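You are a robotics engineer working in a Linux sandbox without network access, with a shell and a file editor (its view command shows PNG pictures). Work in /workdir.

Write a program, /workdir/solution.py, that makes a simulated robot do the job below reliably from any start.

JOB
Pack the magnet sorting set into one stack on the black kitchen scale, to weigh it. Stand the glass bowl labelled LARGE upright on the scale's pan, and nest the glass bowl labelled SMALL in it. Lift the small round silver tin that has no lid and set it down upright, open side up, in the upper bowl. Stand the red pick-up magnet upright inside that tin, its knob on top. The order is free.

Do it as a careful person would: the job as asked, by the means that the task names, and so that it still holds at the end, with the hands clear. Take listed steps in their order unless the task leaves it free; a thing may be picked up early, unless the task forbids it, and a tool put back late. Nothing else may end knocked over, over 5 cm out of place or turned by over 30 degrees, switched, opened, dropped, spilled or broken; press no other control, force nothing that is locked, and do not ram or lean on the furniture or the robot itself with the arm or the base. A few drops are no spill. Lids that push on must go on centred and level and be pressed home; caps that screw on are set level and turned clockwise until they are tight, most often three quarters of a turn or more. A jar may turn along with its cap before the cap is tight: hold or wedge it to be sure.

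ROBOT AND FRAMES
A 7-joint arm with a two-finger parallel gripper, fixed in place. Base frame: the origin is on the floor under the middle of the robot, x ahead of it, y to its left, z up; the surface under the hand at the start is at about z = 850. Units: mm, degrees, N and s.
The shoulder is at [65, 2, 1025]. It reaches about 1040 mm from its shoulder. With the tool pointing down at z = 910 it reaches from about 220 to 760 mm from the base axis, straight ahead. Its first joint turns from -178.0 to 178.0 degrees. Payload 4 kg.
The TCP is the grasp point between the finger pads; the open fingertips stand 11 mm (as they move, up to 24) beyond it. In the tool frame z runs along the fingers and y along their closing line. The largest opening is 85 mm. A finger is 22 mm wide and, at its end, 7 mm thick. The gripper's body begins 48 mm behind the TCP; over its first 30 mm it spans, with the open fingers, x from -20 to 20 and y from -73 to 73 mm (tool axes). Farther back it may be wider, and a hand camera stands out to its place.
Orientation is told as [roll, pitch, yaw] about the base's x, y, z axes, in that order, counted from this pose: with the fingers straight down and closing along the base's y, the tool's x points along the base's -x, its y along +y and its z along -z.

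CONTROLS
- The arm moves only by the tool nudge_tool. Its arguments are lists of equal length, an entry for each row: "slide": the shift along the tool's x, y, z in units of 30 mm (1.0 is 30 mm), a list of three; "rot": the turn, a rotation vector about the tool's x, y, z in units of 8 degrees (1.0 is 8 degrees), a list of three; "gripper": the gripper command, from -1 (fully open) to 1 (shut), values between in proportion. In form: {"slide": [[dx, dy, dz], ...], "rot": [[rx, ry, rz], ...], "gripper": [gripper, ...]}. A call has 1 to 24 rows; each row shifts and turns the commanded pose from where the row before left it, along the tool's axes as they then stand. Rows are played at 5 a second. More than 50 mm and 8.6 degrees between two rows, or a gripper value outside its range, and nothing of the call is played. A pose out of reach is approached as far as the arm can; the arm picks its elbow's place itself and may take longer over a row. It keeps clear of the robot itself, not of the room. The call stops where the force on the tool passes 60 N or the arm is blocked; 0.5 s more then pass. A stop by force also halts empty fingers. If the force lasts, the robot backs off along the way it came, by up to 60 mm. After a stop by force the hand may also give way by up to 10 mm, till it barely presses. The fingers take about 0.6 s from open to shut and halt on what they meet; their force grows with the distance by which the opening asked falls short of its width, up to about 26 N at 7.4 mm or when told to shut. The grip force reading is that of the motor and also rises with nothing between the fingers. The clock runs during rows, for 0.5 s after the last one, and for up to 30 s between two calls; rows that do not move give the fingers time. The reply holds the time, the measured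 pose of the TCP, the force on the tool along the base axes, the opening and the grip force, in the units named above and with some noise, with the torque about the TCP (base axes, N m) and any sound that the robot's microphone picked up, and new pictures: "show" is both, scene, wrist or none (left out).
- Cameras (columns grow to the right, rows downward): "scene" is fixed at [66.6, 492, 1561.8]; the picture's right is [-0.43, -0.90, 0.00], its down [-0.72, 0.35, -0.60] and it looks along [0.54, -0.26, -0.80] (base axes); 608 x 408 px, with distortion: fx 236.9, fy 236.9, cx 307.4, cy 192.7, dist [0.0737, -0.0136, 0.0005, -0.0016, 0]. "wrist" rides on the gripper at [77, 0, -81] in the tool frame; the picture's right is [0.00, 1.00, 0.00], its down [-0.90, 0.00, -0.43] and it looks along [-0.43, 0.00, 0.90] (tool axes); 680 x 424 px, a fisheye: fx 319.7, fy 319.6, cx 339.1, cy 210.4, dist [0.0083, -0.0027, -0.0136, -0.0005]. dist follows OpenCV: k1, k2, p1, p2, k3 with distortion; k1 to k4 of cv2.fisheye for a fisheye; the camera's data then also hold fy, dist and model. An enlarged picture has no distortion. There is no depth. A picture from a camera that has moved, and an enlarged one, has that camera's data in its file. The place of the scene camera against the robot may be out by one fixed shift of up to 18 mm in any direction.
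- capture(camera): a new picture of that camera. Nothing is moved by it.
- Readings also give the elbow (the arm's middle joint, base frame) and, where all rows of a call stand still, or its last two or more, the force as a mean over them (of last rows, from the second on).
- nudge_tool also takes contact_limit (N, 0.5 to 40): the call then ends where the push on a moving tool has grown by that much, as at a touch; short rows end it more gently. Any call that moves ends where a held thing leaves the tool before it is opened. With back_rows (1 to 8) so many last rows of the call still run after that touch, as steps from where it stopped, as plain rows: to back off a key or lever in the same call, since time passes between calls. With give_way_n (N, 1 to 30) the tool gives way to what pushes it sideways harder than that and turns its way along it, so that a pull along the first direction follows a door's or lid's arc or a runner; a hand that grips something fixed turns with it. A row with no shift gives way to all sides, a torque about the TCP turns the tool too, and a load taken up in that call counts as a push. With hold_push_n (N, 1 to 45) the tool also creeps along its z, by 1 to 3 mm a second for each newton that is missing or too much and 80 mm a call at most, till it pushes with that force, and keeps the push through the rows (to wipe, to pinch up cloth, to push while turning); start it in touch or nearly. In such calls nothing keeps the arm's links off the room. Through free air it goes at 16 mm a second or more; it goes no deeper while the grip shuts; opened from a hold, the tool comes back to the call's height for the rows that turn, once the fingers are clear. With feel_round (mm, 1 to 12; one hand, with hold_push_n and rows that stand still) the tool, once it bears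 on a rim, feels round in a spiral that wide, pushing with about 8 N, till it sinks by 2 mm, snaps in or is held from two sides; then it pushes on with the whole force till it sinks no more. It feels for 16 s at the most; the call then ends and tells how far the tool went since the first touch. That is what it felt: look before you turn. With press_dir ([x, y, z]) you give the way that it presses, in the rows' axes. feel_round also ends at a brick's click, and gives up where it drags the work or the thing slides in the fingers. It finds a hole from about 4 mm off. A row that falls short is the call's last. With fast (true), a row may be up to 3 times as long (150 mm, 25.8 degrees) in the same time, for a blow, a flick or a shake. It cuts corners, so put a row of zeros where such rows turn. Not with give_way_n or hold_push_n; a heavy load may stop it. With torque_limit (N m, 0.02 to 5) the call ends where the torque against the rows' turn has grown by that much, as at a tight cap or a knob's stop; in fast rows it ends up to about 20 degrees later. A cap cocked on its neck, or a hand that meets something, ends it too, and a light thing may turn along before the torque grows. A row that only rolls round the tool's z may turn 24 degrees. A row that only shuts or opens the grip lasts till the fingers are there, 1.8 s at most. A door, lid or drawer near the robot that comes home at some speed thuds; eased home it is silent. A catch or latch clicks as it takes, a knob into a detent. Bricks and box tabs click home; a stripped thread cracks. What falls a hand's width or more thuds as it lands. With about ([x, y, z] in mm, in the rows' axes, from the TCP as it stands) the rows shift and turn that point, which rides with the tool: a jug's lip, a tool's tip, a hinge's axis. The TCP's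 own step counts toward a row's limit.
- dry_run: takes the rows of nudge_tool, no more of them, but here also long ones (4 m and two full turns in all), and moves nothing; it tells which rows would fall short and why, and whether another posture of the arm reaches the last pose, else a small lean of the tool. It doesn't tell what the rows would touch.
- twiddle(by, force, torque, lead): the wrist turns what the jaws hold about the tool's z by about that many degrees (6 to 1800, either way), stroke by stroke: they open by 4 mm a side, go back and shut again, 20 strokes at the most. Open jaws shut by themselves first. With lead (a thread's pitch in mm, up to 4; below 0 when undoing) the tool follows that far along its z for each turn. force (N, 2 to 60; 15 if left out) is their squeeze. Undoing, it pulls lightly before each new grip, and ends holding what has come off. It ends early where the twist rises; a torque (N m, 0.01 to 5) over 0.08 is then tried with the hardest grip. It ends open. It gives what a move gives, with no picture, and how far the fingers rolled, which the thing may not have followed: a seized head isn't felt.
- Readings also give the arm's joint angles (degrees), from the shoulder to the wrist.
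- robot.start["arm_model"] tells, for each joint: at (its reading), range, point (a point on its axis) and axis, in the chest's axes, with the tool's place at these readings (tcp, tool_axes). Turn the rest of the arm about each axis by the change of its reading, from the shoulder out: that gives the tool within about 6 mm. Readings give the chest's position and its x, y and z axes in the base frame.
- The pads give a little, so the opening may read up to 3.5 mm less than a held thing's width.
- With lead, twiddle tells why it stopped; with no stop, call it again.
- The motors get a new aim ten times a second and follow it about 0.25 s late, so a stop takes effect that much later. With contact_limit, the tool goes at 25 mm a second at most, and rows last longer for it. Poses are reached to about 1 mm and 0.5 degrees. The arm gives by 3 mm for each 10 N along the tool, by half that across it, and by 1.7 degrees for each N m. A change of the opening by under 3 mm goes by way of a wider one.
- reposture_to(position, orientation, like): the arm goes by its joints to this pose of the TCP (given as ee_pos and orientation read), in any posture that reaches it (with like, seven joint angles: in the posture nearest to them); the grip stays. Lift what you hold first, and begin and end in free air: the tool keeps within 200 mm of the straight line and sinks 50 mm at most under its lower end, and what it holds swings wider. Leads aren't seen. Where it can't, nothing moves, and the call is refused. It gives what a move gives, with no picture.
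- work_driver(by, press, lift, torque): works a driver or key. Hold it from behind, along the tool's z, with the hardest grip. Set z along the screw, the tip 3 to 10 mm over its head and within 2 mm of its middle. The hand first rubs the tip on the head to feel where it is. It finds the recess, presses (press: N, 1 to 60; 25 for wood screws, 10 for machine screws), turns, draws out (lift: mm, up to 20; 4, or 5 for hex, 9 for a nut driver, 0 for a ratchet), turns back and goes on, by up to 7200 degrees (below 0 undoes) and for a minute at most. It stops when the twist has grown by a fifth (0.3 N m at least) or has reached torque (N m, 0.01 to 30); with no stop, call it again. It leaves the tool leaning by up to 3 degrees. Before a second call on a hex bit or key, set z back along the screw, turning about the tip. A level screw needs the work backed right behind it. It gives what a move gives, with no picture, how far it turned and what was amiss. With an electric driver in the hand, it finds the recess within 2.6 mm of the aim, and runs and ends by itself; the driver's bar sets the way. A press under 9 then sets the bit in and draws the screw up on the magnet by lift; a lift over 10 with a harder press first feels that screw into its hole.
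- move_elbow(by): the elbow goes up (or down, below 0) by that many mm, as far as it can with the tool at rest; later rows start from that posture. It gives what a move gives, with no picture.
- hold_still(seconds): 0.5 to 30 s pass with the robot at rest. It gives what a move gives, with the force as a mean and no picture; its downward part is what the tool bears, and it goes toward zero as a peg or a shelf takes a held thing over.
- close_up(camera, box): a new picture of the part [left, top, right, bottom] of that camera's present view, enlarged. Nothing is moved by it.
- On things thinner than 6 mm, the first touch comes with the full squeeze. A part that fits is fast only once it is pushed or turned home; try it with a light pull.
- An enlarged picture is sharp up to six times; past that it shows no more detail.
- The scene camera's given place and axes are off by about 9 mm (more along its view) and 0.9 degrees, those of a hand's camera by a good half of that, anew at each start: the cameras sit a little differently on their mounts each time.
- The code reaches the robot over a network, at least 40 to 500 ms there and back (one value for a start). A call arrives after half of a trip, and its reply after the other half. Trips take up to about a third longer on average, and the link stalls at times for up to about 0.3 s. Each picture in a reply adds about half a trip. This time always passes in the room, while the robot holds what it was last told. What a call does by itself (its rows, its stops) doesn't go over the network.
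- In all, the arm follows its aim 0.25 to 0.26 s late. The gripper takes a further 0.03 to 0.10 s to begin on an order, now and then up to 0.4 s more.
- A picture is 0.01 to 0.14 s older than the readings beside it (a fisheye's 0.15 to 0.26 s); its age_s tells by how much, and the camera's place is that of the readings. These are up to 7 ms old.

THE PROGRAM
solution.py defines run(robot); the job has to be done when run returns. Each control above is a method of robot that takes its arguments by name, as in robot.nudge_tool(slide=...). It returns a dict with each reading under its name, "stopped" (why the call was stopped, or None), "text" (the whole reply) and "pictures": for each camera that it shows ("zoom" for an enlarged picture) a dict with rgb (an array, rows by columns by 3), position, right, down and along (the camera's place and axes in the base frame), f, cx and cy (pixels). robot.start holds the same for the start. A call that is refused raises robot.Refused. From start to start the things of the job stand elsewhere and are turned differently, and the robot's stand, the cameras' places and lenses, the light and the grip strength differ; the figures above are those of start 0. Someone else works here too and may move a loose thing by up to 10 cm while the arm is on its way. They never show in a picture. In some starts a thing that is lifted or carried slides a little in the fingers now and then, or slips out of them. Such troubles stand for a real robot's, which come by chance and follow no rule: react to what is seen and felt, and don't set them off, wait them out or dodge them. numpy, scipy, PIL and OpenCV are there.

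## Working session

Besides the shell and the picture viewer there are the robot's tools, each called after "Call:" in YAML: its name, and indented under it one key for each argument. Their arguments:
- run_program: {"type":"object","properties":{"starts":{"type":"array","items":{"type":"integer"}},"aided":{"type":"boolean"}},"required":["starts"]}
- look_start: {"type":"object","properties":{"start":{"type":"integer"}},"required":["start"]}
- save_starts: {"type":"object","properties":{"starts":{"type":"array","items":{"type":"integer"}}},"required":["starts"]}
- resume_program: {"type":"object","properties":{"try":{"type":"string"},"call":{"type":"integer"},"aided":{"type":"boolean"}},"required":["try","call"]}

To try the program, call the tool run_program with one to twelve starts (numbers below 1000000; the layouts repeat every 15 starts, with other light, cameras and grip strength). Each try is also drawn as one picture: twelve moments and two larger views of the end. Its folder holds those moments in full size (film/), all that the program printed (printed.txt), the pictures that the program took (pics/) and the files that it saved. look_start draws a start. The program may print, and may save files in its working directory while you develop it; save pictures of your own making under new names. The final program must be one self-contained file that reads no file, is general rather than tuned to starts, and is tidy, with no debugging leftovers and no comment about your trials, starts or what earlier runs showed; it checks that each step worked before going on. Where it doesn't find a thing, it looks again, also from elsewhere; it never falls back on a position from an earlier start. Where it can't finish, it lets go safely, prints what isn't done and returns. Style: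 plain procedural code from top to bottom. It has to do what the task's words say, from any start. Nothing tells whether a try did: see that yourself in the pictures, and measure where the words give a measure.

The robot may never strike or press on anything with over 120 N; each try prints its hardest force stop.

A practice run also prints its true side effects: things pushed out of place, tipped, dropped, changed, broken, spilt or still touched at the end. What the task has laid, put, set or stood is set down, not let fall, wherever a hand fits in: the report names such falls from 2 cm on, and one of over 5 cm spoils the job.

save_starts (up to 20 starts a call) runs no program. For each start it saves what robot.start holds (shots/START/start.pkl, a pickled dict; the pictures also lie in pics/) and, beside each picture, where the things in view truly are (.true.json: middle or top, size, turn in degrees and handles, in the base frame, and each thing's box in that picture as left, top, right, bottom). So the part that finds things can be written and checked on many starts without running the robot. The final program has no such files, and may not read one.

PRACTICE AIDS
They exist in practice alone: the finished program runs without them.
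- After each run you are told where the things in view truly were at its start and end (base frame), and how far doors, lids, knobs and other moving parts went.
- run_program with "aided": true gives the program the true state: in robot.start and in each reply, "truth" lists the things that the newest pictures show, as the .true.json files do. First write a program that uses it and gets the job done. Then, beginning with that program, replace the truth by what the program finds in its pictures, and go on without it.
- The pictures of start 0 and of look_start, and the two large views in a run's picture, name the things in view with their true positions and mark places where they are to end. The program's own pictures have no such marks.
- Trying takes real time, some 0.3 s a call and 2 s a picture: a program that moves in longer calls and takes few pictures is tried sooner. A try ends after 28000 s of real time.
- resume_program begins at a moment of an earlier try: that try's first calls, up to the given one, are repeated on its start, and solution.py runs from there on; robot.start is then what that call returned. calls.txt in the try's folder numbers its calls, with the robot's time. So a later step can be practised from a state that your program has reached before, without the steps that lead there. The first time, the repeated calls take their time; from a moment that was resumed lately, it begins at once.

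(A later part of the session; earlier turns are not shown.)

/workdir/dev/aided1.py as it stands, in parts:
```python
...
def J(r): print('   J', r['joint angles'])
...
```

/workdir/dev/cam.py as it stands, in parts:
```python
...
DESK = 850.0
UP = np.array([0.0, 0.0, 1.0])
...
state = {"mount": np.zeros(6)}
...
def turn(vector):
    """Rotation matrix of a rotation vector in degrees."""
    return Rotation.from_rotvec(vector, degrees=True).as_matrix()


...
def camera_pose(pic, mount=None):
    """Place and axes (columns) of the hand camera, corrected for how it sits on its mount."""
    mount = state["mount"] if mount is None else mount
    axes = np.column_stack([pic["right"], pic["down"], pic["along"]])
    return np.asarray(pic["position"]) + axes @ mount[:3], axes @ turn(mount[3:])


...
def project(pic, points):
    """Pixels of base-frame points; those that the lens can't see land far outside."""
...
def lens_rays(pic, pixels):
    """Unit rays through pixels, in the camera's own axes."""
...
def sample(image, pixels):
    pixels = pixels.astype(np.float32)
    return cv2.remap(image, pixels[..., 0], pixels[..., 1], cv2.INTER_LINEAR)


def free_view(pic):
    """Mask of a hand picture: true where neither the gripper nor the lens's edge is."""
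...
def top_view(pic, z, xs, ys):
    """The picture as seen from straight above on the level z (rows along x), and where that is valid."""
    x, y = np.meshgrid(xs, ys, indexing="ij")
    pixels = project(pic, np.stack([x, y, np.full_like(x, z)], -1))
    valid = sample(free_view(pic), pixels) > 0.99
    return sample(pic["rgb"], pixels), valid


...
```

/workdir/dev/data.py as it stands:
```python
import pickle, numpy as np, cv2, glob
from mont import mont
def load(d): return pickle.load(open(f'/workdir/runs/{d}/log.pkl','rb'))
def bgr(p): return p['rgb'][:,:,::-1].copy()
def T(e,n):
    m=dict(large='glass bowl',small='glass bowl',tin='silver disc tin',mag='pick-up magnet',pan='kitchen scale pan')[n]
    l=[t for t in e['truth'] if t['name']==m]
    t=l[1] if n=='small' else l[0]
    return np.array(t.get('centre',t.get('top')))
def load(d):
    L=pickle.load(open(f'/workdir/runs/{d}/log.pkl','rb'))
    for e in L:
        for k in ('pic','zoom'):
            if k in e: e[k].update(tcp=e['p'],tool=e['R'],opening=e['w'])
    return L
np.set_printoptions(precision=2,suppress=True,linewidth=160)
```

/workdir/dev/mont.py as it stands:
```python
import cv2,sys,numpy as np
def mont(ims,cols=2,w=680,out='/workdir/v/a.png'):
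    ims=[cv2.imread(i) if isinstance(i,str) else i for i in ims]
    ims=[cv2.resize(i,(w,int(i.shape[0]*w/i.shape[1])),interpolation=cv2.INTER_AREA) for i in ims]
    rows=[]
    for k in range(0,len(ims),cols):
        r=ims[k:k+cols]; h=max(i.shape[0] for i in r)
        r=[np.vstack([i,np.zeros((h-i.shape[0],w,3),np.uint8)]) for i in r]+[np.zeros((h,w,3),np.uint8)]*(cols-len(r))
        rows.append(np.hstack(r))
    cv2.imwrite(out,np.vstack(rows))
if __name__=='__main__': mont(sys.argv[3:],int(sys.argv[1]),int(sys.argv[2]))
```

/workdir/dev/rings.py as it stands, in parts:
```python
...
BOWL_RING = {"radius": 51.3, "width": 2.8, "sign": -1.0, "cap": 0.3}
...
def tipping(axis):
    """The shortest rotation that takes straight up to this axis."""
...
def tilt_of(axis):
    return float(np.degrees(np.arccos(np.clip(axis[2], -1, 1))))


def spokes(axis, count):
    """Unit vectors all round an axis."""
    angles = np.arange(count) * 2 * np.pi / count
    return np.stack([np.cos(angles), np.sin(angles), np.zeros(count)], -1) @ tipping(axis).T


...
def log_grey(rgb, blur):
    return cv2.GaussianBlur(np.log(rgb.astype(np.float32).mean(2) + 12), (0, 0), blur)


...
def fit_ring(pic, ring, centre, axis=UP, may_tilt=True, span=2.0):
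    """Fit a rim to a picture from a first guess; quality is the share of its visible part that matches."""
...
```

View /workdir/v/a.png

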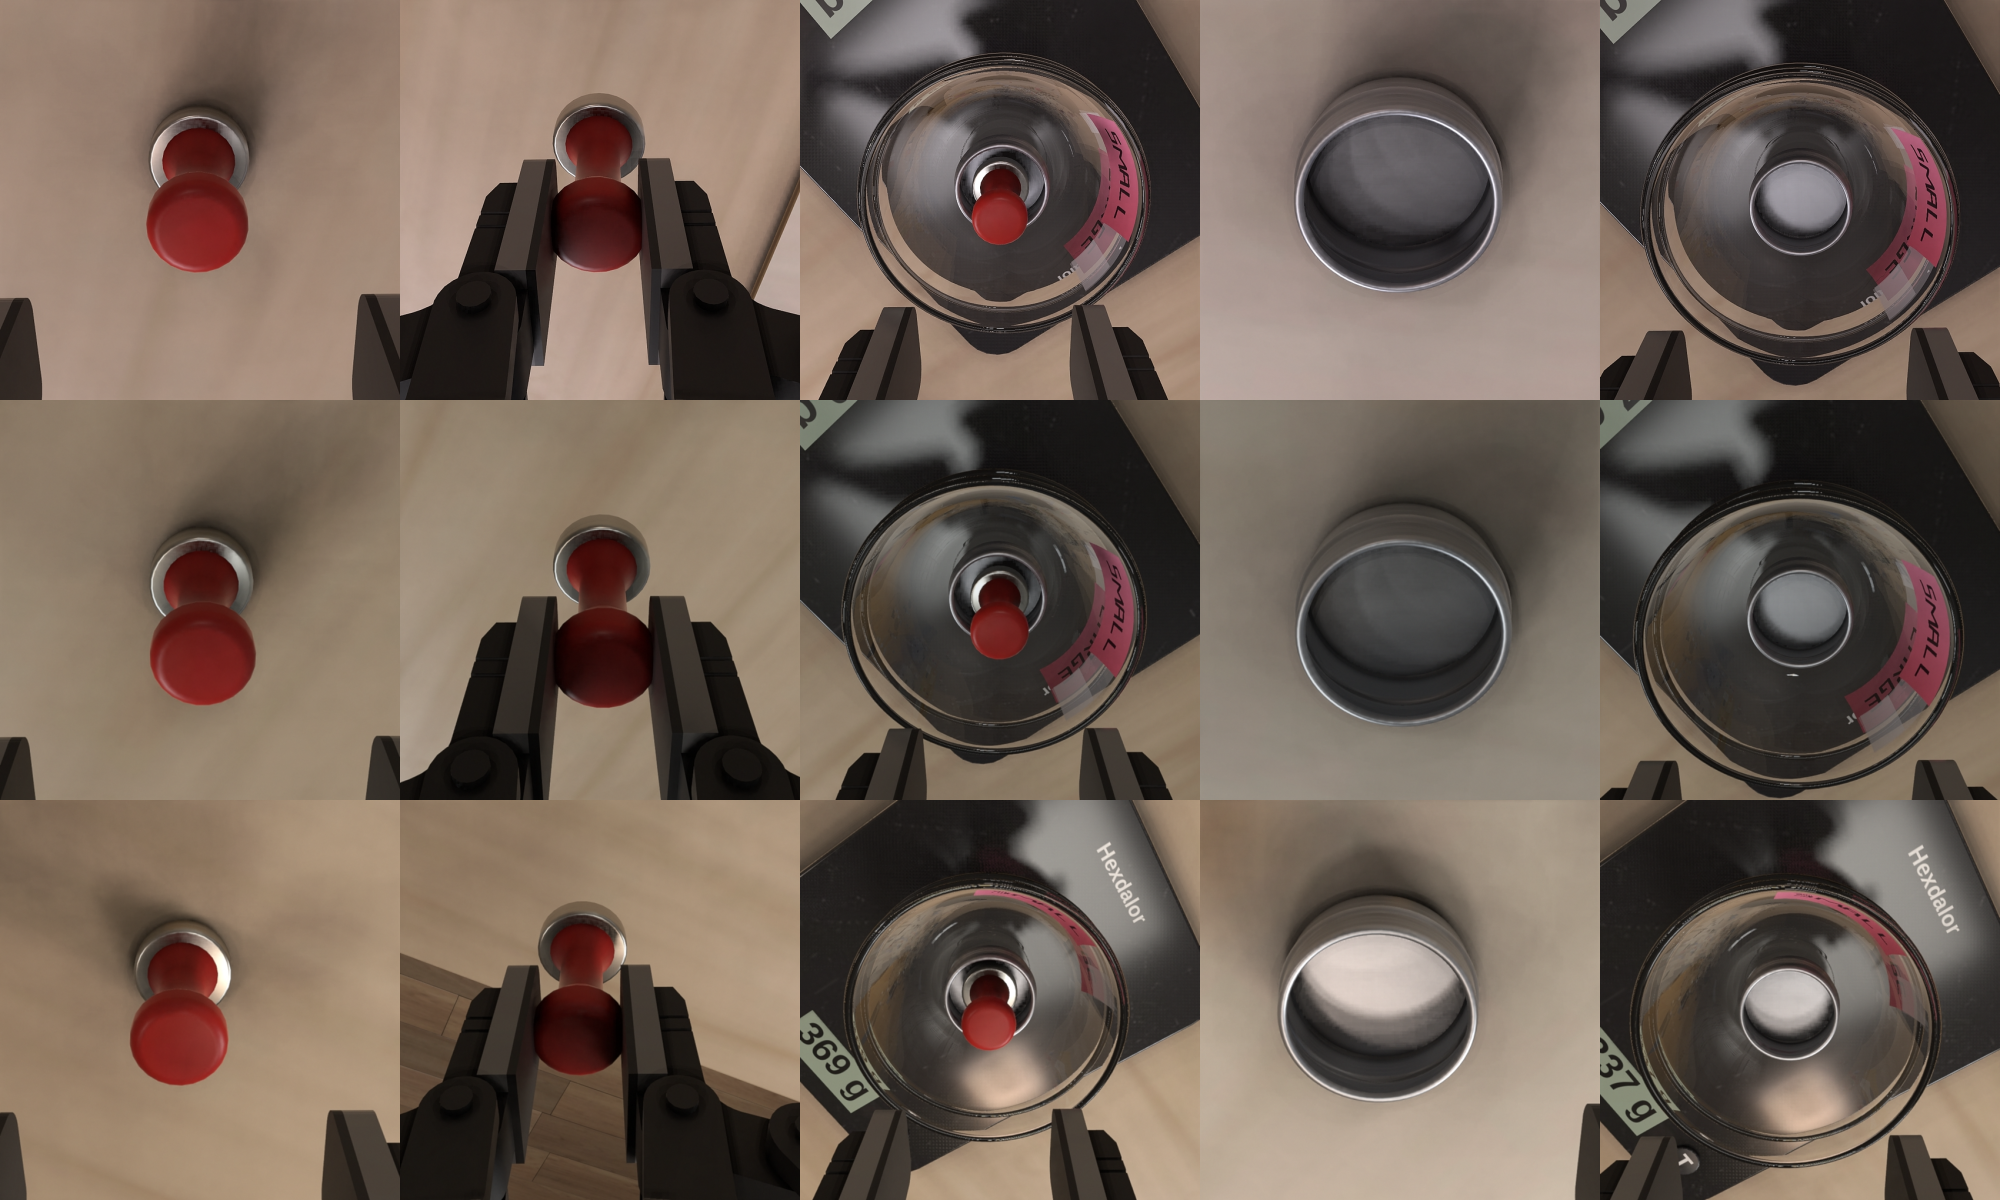

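```bash
cd /workdir/dev; cat > things.py <<'E'
from rings import *

PAN = DESK + 18
SCALE_HALF = np.array([110.0, 85.0])
MAGNET_PROFILE = [(8.9, 8.5), (6.6, 13), (5.4, 19), (5.4, 28), (8.2, 31.5), (10.3, 35), (10.3, 41.5), (8.4, 44.4), (0, 45)]
STROKES = {
    "A": [[(0, 1), (0.1, 0), (0.9, 0), (1, 1)], [(0, 0.5), (1, 0.5)]],
    "E": [[(1, 0), (0, 0), (0, 1), (1, 1)], [(0, 0.5), (0.8, 0.5)]],
    "G": [[(1, 0), (0, 0), (0, 1), (1, 1), (1, 0.5), (0.5, 0.5)]],
    "L": [[(0, 0), (0, 1), (1, 1)]],
    "M": [[(-0.25, 1), (-0.15, 0), (0.5, 0.55), (1.15, 0), (1.25, 1)]],
    "R": [[(0, 1), (0, 0), (1, 0), (1, 0.5), (0, 0.5), (1, 1)]],
    "S": [[(1, 0), (0, 0), (0, 0.5), (1, 0.5), (1, 1), (0, 1)]],
}


# ---------------------------------------------------------------- colours

def learn_colour_cast(pics):
    """Take the colour of the wooden desk as the reference for all later colours."""
    views = [top_view(pic, DESK, np.arange(200, 700, 5.0), np.arange(-500, 500, 5.0)) for pic in pics]
    wood = np.median(np.concatenate([rgb[valid] for rgb, valid in views]), 0)
    state["balance"] = (np.array([170, 144, 119]) / wood).astype(np.float32)


def hues(rgb, blur=0.8):
    """Brightness, and the ratios green to red and blue to green, without the camera's colour cast."""
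    r, g, b = cv2.split(cv2.GaussianBlur(rgb.astype(np.float32), (0, 0), blur) * state["balance"] + 3)
    return (r + g + b) / 3, g / r, b / g


def pink_mask(rgb):
    bright, green, blue = hues(rgb)
    return (bright > 40) & (green > 0.33) & (green < 0.7) & (blue > 1.03)


def red_mask(rgb):
    bright, green, blue = hues(rgb)
    return (bright > 9) & (green < 0.5) & (blue > 0.68) & (blue < 1.45 - green)


def grey_mask(rgb):
    bright, green, blue = hues(rgb)
    return (bright > 22) & (green > 0.9) & (green < 1.1) & (blue > 0.92) & (blue < 1.15)


# ---------------------------------------------------------------- the scale

def scale_score(pic, step=3.0):
    """The best match of the scale's outline in a picture: (score, middle of the body, its long direction)."""
    xs, ys = np.arange(60, 1000, step), np.arange(-900, 900, step)
    rgb, valid = top_view(pic, PAN, xs, ys)
    origin = camera_pose(pic)[0]
    valid &= np.hypot(xs[:, None] - origin[0], ys[None] - origin[1]) < 1.5 * (origin[2] - PAN)
    bright, green, blue = hues(rgb)
    black = np.clip((85 - bright) / 25, 0, 1)
    grey = np.clip((green * blue - 0.76) / 0.12, 0, 1)
    body = np.where(valid, 2 * np.maximum(black, 0.8 * grey) - 1, 0).astype(np.float32)
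    u, v = np.mgrid[-160:160.1:step, -160:160.1:step]
    best = (-1.0, None, None)
    for way in spokes(UP, 90)[:45]:
        beyond = np.maximum(np.abs(u * way[0] + v * way[1]) - SCALE_HALF[0], np.abs(v * way[0] - u * way[1]) - SCALE_HALF[1])
        bands = [(beyond > 0) & (beyond < 14), (beyond < 0) & (beyond > -14), beyond < -14]
        kernel = sum(weight * band / band.sum() for weight, band in zip((-0.45, 0.35, 0.2), bands))
        score = cv2.filter2D(body, -1, kernel.astype(np.float32), borderType=cv2.BORDER_CONSTANT)
        r, c = np.unravel_index(score.argmax(), score.shape)
        if score[r, c] > best[0]:
            best = (float(score[r, c]), np.array([xs[r], ys[c], PAN]), way)
    return best


def pan_middle(pic, middle, way):
    """The pan's middle: it lies off the body's middle, away from the pale green display."""
    along, across = np.meshgrid(np.arange(78, 97.0), np.arange(-24, 25.0))
    greenness = []
    for end in (way, -way):
        patch = middle + along[..., None] * end + across[..., None] * np.cross(UP, end)
        bright, green, blue = hues(sample(pic["rgb"], project(pic, patch)))
        greenness.append(np.mean((green / blue > 1.1) & (green > 0.98) & (bright > 60)))
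    return middle - 18 * way * np.clip(5 * (greenness[0] - greenness[1]), -1, 1)


# ---------------------------------------------------------------- labels

def read_label(pic, bowl):
    """How well the words LARGE and SMALL match the writing on a bowl's wall, and the way from its axis to the label."""
    depths, out = np.arange(2, 28, 0.25), spokes(bowl["axis"], 1200)[::-1]
    out = np.concatenate([out, out[:200]])
    wall = bowl["centre"] + (49.5 - 0.23 * depths)[:, None, None] * out - depths[:, None, None] * bowl["axis"]
    pixels = project(pic, wall)
    rgb = sample(pic["rgb"], pixels)
    pink = pink_mask(rgb) & (sample(free_view(pic), pixels) > 0.99)
    paper = ndimage.uniform_filter(pink.astype(np.float32), 31) > 0.4
    ink = -log_grey(rgb, 1.5)
    matches = {}
    for letter, strokes in STROKES.items():
        drawn = np.zeros((41, 37), np.float32)
        cv2.polylines(drawn, [np.int32(np.array(s) * [21, 29] + [7.5, 6]) for s in strokes], False, 1.0, 4)
        match = cv2.matchTemplate(ink, cv2.GaussianBlur(drawn, (0, 0), 1.5), cv2.TM_CCOEFF_NORMED)
        matches[letter] = ndimage.maximum_filter(match * paper[20:-20, 18:-18], 11)
    scores = {word: float(np.mean([matches[letter][:, 33 * k:33 * k + 1200] for k, letter in enumerate(word)], 0).max())
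              for word in ("LARGE", "SMALL")}
    return scores, pink[:, :1200].mean(0) @ out[:1200] / 200


# ---------------------------------------------------------------- the magnet

def magnet_field():
    """Signed distance from the magnet's red part, over its axis (rows) and radius (columns), in steps of 0.1 mm."""
    if "field" not in state:
        outline = np.array([(0, MAGNET_PROFILE[0][1])] + MAGNET_PROFILE)
        solid = np.zeros((1100, 500), np.uint8)
        cv2.fillPoly(solid, [np.int32(np.rint(10 * (outline + [0, 30])))], 1)
        field = ndimage.distance_transform_edt(1 - solid) - ndimage.distance_transform_edt(solid)
        state["field"] = ndimage.gaussian_filter(field / 10, 2)
    return state["field"]


def magnet_gaps(origin, rays, foot, axis):
    """By how much each ray passes the magnet's red part (below 0: goes through it)."""
    nearest = rays @ (foot + 26 * axis - origin)
    points = origin - foot + (nearest[:, None] + np.arange(-22, 22.1, 0.8))[..., None] * rays[:, None]
    height = points @ axis
    radius = np.sqrt(np.maximum(np.sum(points ** 2, -1) - height ** 2, 0))
    return ndimage.map_coordinates(magnet_field(), [10 * (height + 30), 10 * radius], order=1, mode="nearest").min(1)


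def red_blobs(pic):
    """Red patches of about the magnet's size: for each its middle pixel and the pixels of its free outline."""
    free = free_view(pic) > 0.99
    scale = pic["f"] / (camera_pose(pic)[0][2] - DESK)
    size = 2 * int(1.2 * scale) + 1
    red = cv2.morphologyEx(red_mask(pic["rgb"]).astype(np.uint8), cv2.MORPH_OPEN,
                           cv2.getStructuringElement(cv2.MORPH_ELLIPSE, (size, size)))
    inner = ndimage.minimum_filter(free, 5, mode="constant")
    blobs = []
    for contour in cv2.findContours(red * free, cv2.RETR_EXTERNAL, cv2.CHAIN_APPROX_NONE)[0]:
        pixels = contour[:, 0]
        outline = pixels[inner[pixels[:, 1], pixels[:, 0]]]
        if cv2.contourArea(contour) > 60 * scale ** 2 and len(outline) > 20:
            blobs.append((pixels.mean(0), outline[::1 + len(outline) // 90].astype(float)))
    return blobs


def fit_magnet(pic, outline, foot, axis, stiffness):
    """Fit the magnet to an outline from a first guess, which holds its three shifts and two tilts as stiffly as told."""
    origin, axes = camera_pose(pic)
    rays = lens_rays(pic, outline) @ axes.T
    tips = tipping(axis)[:, :2].T

    def pose(x):
        turned = turn(x[3:] @ tips) @ axis
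        return foot + 26 * (axis - turned) + x[:3], turned

    def misses(x):
        return np.r_[magnet_gaps(origin, rays, *pose(x)), stiffness * x]

    change = np.zeros(5)
    for slack in (2.0, 0.3):
        change = least_squares(lambda x: np.sign(m := misses(x)) * np.r_[soft(m[:-5], slack), np.abs(m[-5:])], change,
                               diff_step=None, x_scale=[1, 1, 1, 3, 3], max_nfev=20, ftol=1e-3).x
    foot, axis = pose(change)
    return {"centre": foot, "axis": axis, "quality": float(np.mean(np.abs(misses(change)[:-5]) < 0.7))}


def soft(miss, slack):
    return slack * np.sqrt(np.log1p((miss / slack) ** 2))
E
cat > t10.py <<'E'
from data import *
from things import *
import time
M=pickle.load(open('mounts.pkl','rb'))
for d in M:
    L=load(d); state['mount']=M[d]; sv=[e for e in L if e['tag']=='survey']; learn_colour_cast([e['pic'] for e in sv])
    t=time.time(); out=[]
    for e in sv+[e for e in L if e['tag']=='scale']:
        s,m,w=scale_score(e['pic']); err=np.linalg.norm(pan_middle(e['pic'],m,w)-T(e,'pan')) if any(t['name']=='kitchen scale pan' for t in e['truth']) else -1
        out.append('%.2f/%3.0f'%(s,err))
    print(d.ljust(12),*out,'t %.1f'%(time.time()-t))
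    out=[]
    for n in ('large','small'):
      for tag in ('look_','hover_'):
        e=[e for e in L if e['tag']==tag+n][0]; pic=e['zoom']
        f=fit_ring(pic,BOWL_RING,T(e,n)+[0,0,27]); s,w=read_label(pic,f)
        out.append('%s %.2f %.2f |%.2f|'%(n,s['LARGE'],s['SMALL'],np.linalg.norm(w)))
    print(' '*12,*out)
E
time python3 t10.py
```

```text
008_start1   0.83/  4 0.79/  7 0.56/  4 0.40/1032 0.32/494 0.32/427 0.80/  2 t 3.7
             large 0.92 0.59 |0.83| large 0.92 0.58 |0.83| small 0.51 0.87 |0.79| small 0.52 0.87 |0.79|
008_start2   0.89/  3 0.88/  4 0.65/  5 0.33/1033 0.45/455 0.51/  2 0.81/  1 t 3.1
             large 0.92 0.59 |0.87| large 0.92 0.58 |0.86| small 0.50 0.86 |0.82| small 0.48 0.82 |0.83|
008_start8   0.33/701 0.38/707 0.42/  5 0.38/  2 0.60/  2 0.61/ 22 0.79/  3 t 3.0
             large 0.91 0.57 |0.89| large 0.91 0.58 |0.89| small 0.42 0.74 |0.63| small 0.43 0.74 |0.60|
009_start10  0.87/  4 0.81/  4 0.66/  7 0.40/1035 0.44/497 0.44/426 0.82/  2 t 3.2
             large 0.92 0.58 |0.82| large 0.92 0.58 |0.83| small 0.51 0.87 |0.78| small 0.50 0.84 |0.80|
009_start11  0.70/ 14 0.78/ 14 0.43/ 14 0.35/1033 0.32/456 0.48/ 17 0.80/  1 t 2.9
             large 0.92 0.58 |0.84| large 0.92 0.58 |0.83| small 0.51 0.87 |0.80| small 0.51 0.87 |0.79|
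009_start12  0.89/  4 0.88/  1 0.54/  4 0.42/1036 0.44/498 0.46/428 0.80/  2 t 2.9
             large 0.92 0.58 |0.84| large 0.92 0.58 |0.83| small 0.51 0.87 |0.80| small 0.51 0.86 |0.83|
009_start13  0.81/  6 0.82/  3 0.58/  7 0.40/1037 0.32/1031 0.31/464 0.81/  1 t 3.1
             large 0.92 0.59 |0.82| large 0.92 0.58 |0.82| small 0.51 0.87 |0.76| small 0.51 0.86 |0.78|
009_start14  0.77/  6 0.79/ 17 0.49/  5 0.35/1030 0.32/452 0.50/ 17 0.78/  1 t 2.9
             large 0.92 0.59 |0.85| large 0.92 0.58 |0.85| small 0.50 0.86 |0.81| small 0.50 0.85 |0.82|
009_start15  0.78/  6 0.81/  3 0.47/ 12 0.40/1037 0.32/537 0.31/462 0.79/  2 t 2.9
             large 0.92 0.58 |0.84| large 0.92 0.58 |0.84| small 0.51 0.87 |0.81| small 0.51 0.87 |0.82|
009_start3   0.78/  4 0.80/ 11 0.51/  6 0.42/1032 0.34/492 0.34/422 0.80/  2 t 3.1
             large 0.93 0.59 |0.84| large 0.92 0.58 |0.83| small 0.51 0.87 |0.80| small 0.51 0.87 |0.80|
009_start4   0.70/ 13 0.80/ 14 0.45/ 10 0.35/1033 0.33/455 0.50/ 17 0.79/  4 t 2.9
             large 0.92 0.59 |0.83| large 0.92 0.58 |0.83| small 0.50 0.86 |0.78| small 0.47 0.80 |0.81|
009_start5   0.81/  7 0.80/  3 0.60/  7 0.40/1037 0.34/535 0.35/460 0.81/  1 t 4.1
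             large 0.92 0.58 |0.86| large 0.92 0.58 |0.84| small 0.51 0.86 |0.80| small 0.51 0.86 |0.81|
009_start6   0.81/  6 0.86/  3 0.77/  6 0.41/1037 0.45/538 0.43/463 0.82/  3 t 3.8
             large 0.92 0.59 |0.84| large 0.92 0.58 |0.85| small 0.51 0.86 |0.80| small 0.51 0.87 |0.81|
009_start7   0.72/  5 0.80/ 17 0.43/ 18 0.42/1006 0.35/455 0.46/ 17 0.77/  2 t 3.9
             large 0.92 0.58 |0.85| large 0.92 0.58 |0.84| small 0.50 0.87 |0.79| small 0.48 0.78 |0.81|
009_start9   0.77/  7 0.82/  1 0.55/  8 0.41/1039 0.35/496 0.35/424 0.79/  3 t 3.7
             large 0.92 0.59 |0.85| large 0.92 0.58 |0.86| small 0.50 0.85 |0.82| small 0.49 0.82 |0.82|
real	0m53.985s
user	0m53.608s
sys	0m0.759s
```

```bash
cd /workdir/dev; cat > t11.py <<'E'
from data import *
from things import *
import things, time, collections
M=pickle.load(open('mounts.pkl','rb')); obs=[]
for d in M:
    L=load(d); state['mount']=M[d]; learn_colour_cast([e['pic'] for e in L if e['tag']=='survey'])
    for e in L:
        if not e['tag'].endswith('_mag'): continue
        pic=e.get('zoom',e['pic']); foot=T(e,'mag')-[0,0,22.3]
        b=red_blobs(pic)
        if not b: print(d,e['tag'],'none'); continue
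        px=project(pic,foot+[0,0,30]); b=min(b,key=lambda b:np.linalg.norm(b[0]-px))
        o,ax=camera_pose(pic); tilt=[t['tilt'] for t in e['truth'] if t['name']=='pick-up magnet'][0]
        obs.append((d,e['tag'],pic,b[1],o,lens_rays(pic,b[1])@ax.T,foot,tilt))
good=[o for o in obs if o[1] in('look_mag','hover_mag','over_mag','low_mag') and o[7]<1]
import sys
if len(sys.argv)>1:
  P0=np.array(things.MAGNET_PROFILE,float)
  for it in range(3):
    feet=[]
    for d,tag,pic,ol,o,rays,foot,_ in good:
        state['mount']=M[d]; feet.append(fit_magnet(pic,ol,foot,UP,np.array([0.05,0.05,3,9,9]))['centre'])
    def res(x):
        P=P0+x.reshape(-1,2); P[-1,0]=0; things.MAGNET_PROFILE=[tuple(p) for p in P]; state.pop('field',None)
        return np.r_[np.concatenate([magnet_gaps(g[4],g[5],f,UP) for g,f in zip(good,feet)]),x*1.0]
    x=np.zeros(P0.size)
    for k in range(3):
        r=res(x); J=np.array([(res(x+0.4*e)-res(x-0.4*e))/0.8 for e in np.eye(len(x))]).T; w=1/(1+(r/0.3)**2); w[-len(x):]=1
        x=x-np.linalg.solve(J.T@(J*w[:,None]),J.T@(w*r))
    r=res(x); P0=np.array(things.MAGNET_PROFILE); print(np.median(np.abs(r)),np.round(P0,1).tolist())
R=collections.defaultdict(list); t=time.time()
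for d,tag,pic,ol,o,rays,foot,tilt in obs:
    state['mount']=M[d]
    f=fit_magnet(pic,ol,foot+np.random.randn(3)*2,UP,np.array([0.02,0.02,0.02,0.02,0.02]))
    g=fit_magnet(pic,ol,foot+np.random.randn(3)*[2,2,0],UP,np.array([0.02,0.02,5,5,5]))
    R[tag].append(np.r_[f['centre']-foot,tilt_of(f['axis']),f['quality'],g['centre'][:2]-foot[:2],g['quality']])
print((time.time()-t)/len(obs))
for k,v in R.items():
    v=np.array(v); print(k.ljust(10),'med',np.median(v,0),'sd',v.std(0),'minq',v[:,[4,7]].min(0))
E
time python3 t11.py 1
```

```text
0.11866287534210684 [[10.1, 7.6], [4.2, 8.7], [5.1, 19.4], [4.5, 28.1], [7.3, 32.0], [9.8, 36.7], [10.2, 41.9], [8.4, 44.6], [0.0, 45.0]]
0.07772344780962756 [[12.1, 7.4], [3.1, 8.2], [4.6, 19.9], [4.2, 28.1], [7.0, 32.2], [9.9, 37.1], [10.2, 42.0], [8.5, 44.6], [0.0, 45.0]]
0.06665741303514841 [[13.1, 7.3], [2.2, 8.1], [3.9, 20.1], [4.0, 28.1], [7.1, 32.4], [10.0, 37.5], [10.2, 42.1], [8.6, 44.4], [0.0, 44.9]]
0.08006821213097408
look_mag   med [ 0.86 -0.51 -0.18  1.54  0.61  1.02 -0.36  0.66] sd [1.52 1.22 0.37 1.25 0.14 0.79 0.89 0.15] minq [0.39 0.37]
hover_mag  med [ 1.52 -1.55 -0.12  2.46  0.51  1.02 -0.71  0.69] sd [1.65 1.45 1.23 1.02 0.12 0.8  0.67 0.13] minq [0.31 0.39]
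at_mag     med [ 2.14 -2.13 -4.2   3.83  0.51  0.64 -0.66  0.49] sd [2.62 3.48 1.48 2.83 0.14 0.67 0.74 0.08] minq [0.15 0.38]
held_mag   med [ 6.32 -5.19 -7.05 15.31  0.42  0.94 -0.19  0.48] sd [ 9.33 11.58  6.31 13.03  0.16  1.03  1.03  0.18] minq [0.04 0.04]
over_mag   med [ 1.81 -1.01 -2.38  2.78  0.58  0.87  0.17  0.63] sd [2.27 1.58 2.1  1.89 0.18 0.76 0.92 0.19] minq [0.34 0.24]
low_mag    med [ 1.76 -2.7  -1.76  3.61  0.58  0.88  0.09  0.53] sd [2.45 2.42 2.64 1.86 0.14 0.88 0.88 0.19] minq [0.2  0.18]
down_mag   med [ 0.96 -2.84 -2.34  5.52  0.57 -0.05  0.4   0.68] sd [1.93 3.07 4.21 3.42 0.16 0.53 0.75 0.15] minq [0.17 0.33]
after_mag  med [ 0.5   0.22  1.52  2.17  0.57  0.61 -0.38  0.57] sd [1.41 1.35 0.67 1.58 0.13 0.44 0.6  0.13] minq [0.4  0.35]
real	0m38.095s
user	0m37.071s
sys	0m2.068s
```

```bash
cd /workdir/dev; cat > t12.py <<'E'
from data import *
from things import *
import things
M=pickle.load(open('mounts.pkl','rb')); ims=[]
for d in ['009_start3','009_start6','008_start8']:
    L=load(d); state['mount']=M[d]; learn_colour_cast([e['pic'] for e in L if e['tag']=='survey'])
    for tag in ['look_mag','hover_mag','over_mag','low_mag']:
        e=[e for e in L if e['tag']==tag][-1]; pic=e['zoom']; foot=T(e,'mag')-[0,0,22.3]
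        px=project(pic,foot+[0,0,30]); b=min(red_blobs(pic),key=lambda b:np.linalg.norm(b[0]-px))
        f=fit_magnet(pic,b[1],foot,UP,np.array([0.02,0.02,5,5,5]))
        im=bgr(pic); o,ax=camera_pose(pic); c=px.astype(int); h=170
        v,u=np.mgrid[c[1]-h:c[1]+h:2,c[0]-h:c[0]+h:2]
        g=magnet_gaps(o,lens_rays(pic,np.stack([u.ravel(),v.ravel()],-1))@ax.T,f['centre'],f['axis']).reshape(u.shape)
        m=np.abs(g)<0.12; im[v[m],u[m]]=(0,255,0)
        for p in b[1].astype(int): cv2.circle(im,tuple(p),1,(255,255,0),-1)
        ims.append(cv2.resize(im[c[1]-h:c[1]+h,c[0]-h:c[0]+h],(480,480)))
mont(ims,4,480)
E
time python3 t12.py
```

```text
real	0m4.178s
user	0m3.890s
sys	0m0.487s
```

View /workdir/v/a.png

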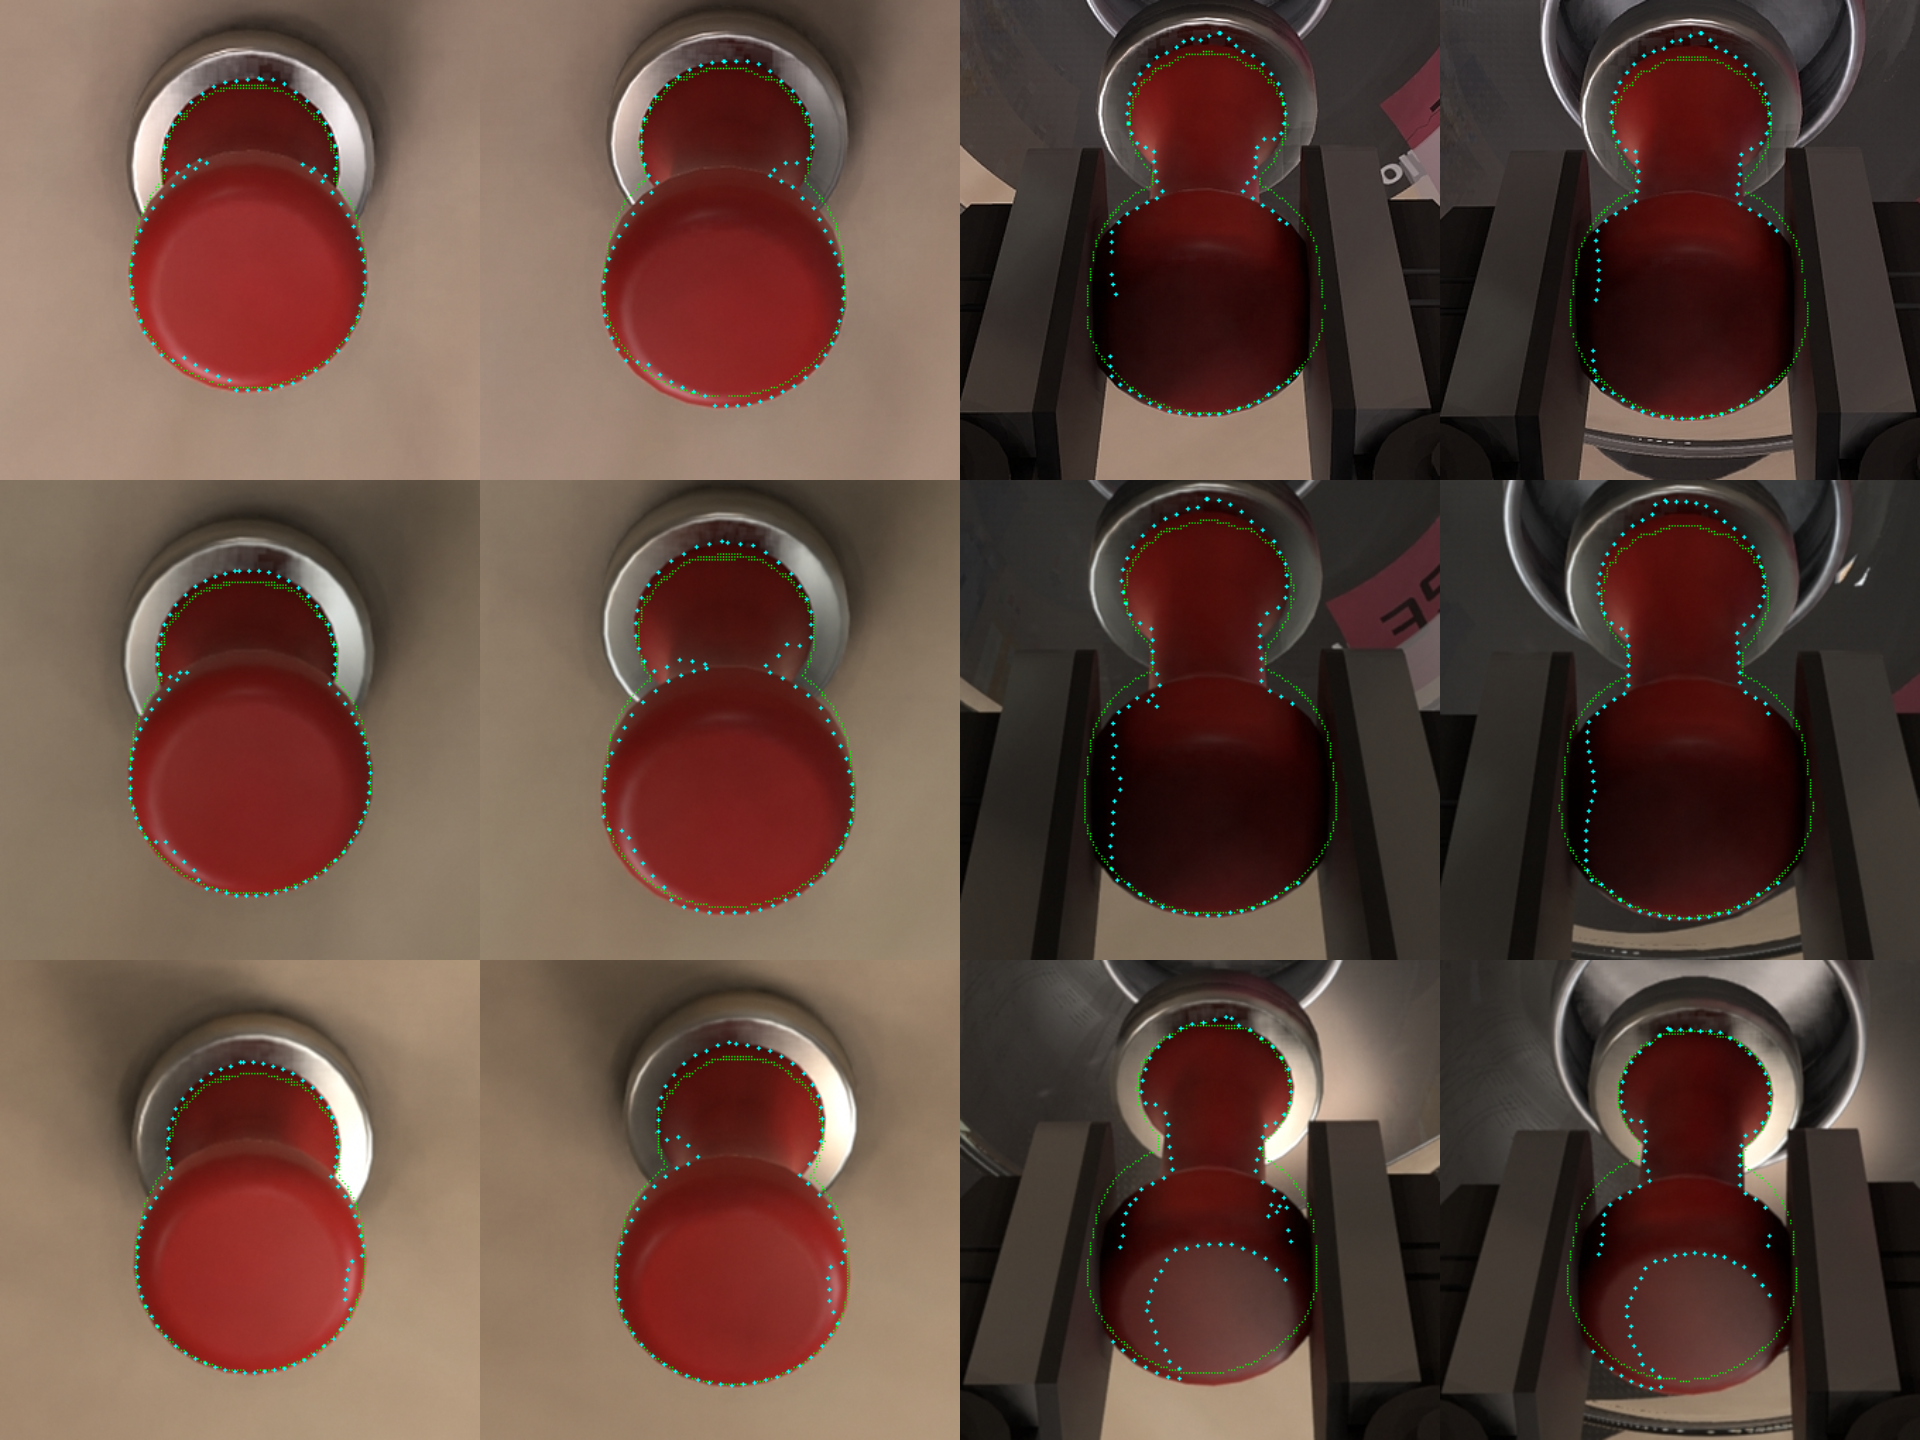

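```bash
cd /workdir/dev; python3 - <<'E'
s=open('things.py').read()
s=s.replace("return (bright > 9) & (green < 0.5) & (blue > 0.68) & (blue < 1.45 - green)","return (bright > 5) & (green < 0.64) & (blue > 0.68) & (blue < 1.06)")
s=s.replace("MAGNET_PROFILE = [(8.9, 8.5), (6.6, 13), (5.4, 19), (5.4, 28), (8.2, 31.5), (10.3, 35), (10.3, 41.5), (8.4, 44.4), (0, 45)]","MAGNET_PROFILE = [(9.2, 7), (9.2, 8), (6.4, 12), (5.2, 19), (5.2, 30), (7.6, 33), (9.7, 36), (10.4, 39), (10.1, 42), (8.6, 44.4), (0, 45)]")
s=s.replace("    inner = ndimage.minimum_filter(free, 5, mode=\"constant\")","    inner = ndimage.minimum_filter(free, size + 2, mode=\"constant\")")
open('things.py','w').write(s)
E
python3 t12.py; python3 t11.py; cat > t13.py <<'E'
from data import *
M=pickle.load(open('mounts.pkl','rb'))
for d in M:
    e=load(d)[-1]
    if e['tag']!='after_mag': continue
    tl={t['name']:t for t in e['truth']}
    print(d.ljust(12),'mag-tin',T(e,'mag')-T(e,'tin'),tl['pick-up magnet']['tilt'],tl['silver disc tin']['tilt'],'tin-small',T(e,'tin')-T(e,'small'),'small-large',T(e,'small')-T(e,'large'),[t['tilt'] for t in e['truth'] if t['name']=='glass bowl'])
E
python3 t13.py
```

```text
0.08694897437917776
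look_mag   med [ 0.72  0.02  1.18  0.69  0.17  1.14 -0.57  0.22] sd [0.91 1.06 0.48 0.72 0.13 0.86 0.9  0.21] minq [0.06 0.15]
hover_mag  med [ 0.33  0.74  1.88  1.52  0.16  1.11 -0.92  0.18] sd [1.22 1.1  0.54 1.1  0.09 0.85 0.67 0.11] minq [0.09 0.07]
at_mag     med [ 0.79 -0.91 -1.93  3.03  0.21  0.7  -0.68  0.16] sd [0.76 0.7  0.85 1.07 0.19 0.75 0.63 0.2 ] minq [0.06 0.05]
held_mag   med [-0.77  0.41 -1.42  4.81  0.21  0.7  -0.06  0.16] sd [0.86 1.68 2.2  1.97 0.14 0.71 0.55 0.16] minq [0.06 0.06]
over_mag   med [-1.51  1.05 -0.04  4.07  0.23  0.75 -0.11  0.25] sd [1.06 1.08 1.22 1.74 0.13 0.59 0.67 0.16] minq [0.07 0.11]
low_mag    med [-1.47  1.2  -0.17  4.45  0.17  0.95 -0.1   0.19] sd [1.22 1.41 1.72 1.99 0.1  0.59 0.79 0.1 ] minq [0.06 0.14]
down_mag   med [ 0.63 -0.81 -1.41  2.22  0.36  0.23 -0.26  0.31] sd [0.83 1.28 1.67 1.96 0.22 0.61 0.5  0.21] minq [0.06 0.12]
after_mag  med [ 0.26  0.84  3.95  1.42  0.26  0.96 -0.58  0.26] sd [0.84 0.75 0.59 0.58 0.16 0.5  0.59 0.2 ] minq [0.07 0.1 ]
008_start1   mag-tin [-1. -1. 18.] 0 0 tin-small [  0.   2. -14.] small-large [ 0.  0. 14.] [0, 0]
008_start2   mag-tin [-1.  0. 17.] 0 0 tin-small [  3.   1. -13.] small-large [ 0.  0. 14.] [0, 0]
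008_start8   mag-tin [ 0.  1. 17.] 0 0 tin-small [  0.  -2. -13.] small-large [ 0.  0. 16.] [0, 0]
009_start10  mag-tin [ 1.  0. 18.] 1 0 tin-small [  1.   0. -14.] small-large [ 0.  0. 14.] [0, 0]
009_start11  mag-tin [ 3.  0. 17.] 0 0 tin-small [  0.   0. -13.] small-large [ 0.  0. 16.] [0, 0]
009_start12  mag-tin [ 0.  1. 17.] 0 0 tin-small [  0.   0. -13.] small-large [ 0.  0. 16.] [0, 0]
009_start13  mag-tin [-1.  1. 18.] 0 1 tin-small [  0.   0. -14.] small-large [ 0.  0. 18.] [0, 1]
009_start14  mag-tin [ 1.  1. 18.] 0 0 tin-small [  0.  -1. -14.] small-large [ 0.  0. 16.] [0, 0]
009_start15  mag-tin [ 0.  1. 18.] 0 0 tin-small [  1.  -1. -14.] small-large [ 0.  0. 14.] [0, 0]
009_start3   mag-tin [ 0. -2. 18.] 0 0 tin-small [  2.  -2. -14.] small-large [ 0.  0. 14.] [0, 0]
009_start5   mag-tin [ 1.  1. 18.] 0 0 tin-small [  1.   0. -14.] small-large [ 0.  0. 15.] [0, 0]
009_start6   mag-tin [ 2.  0. 17.] 0 0 tin-small [  1.   1. -13.] small-large [ 0.  0. 16.] [0, 0]
009_start7   mag-tin [ 1.  1. 17.] 0 0 tin-small [  1.   1. -14.] small-large [-1.  0. 17.] [0, 0]
009_start9   mag-tin [ 0. -2. 18.] 4 0 tin-small [  3.  -3. -14.] small-large [ 0.  0. 14.] [0, 0]
```

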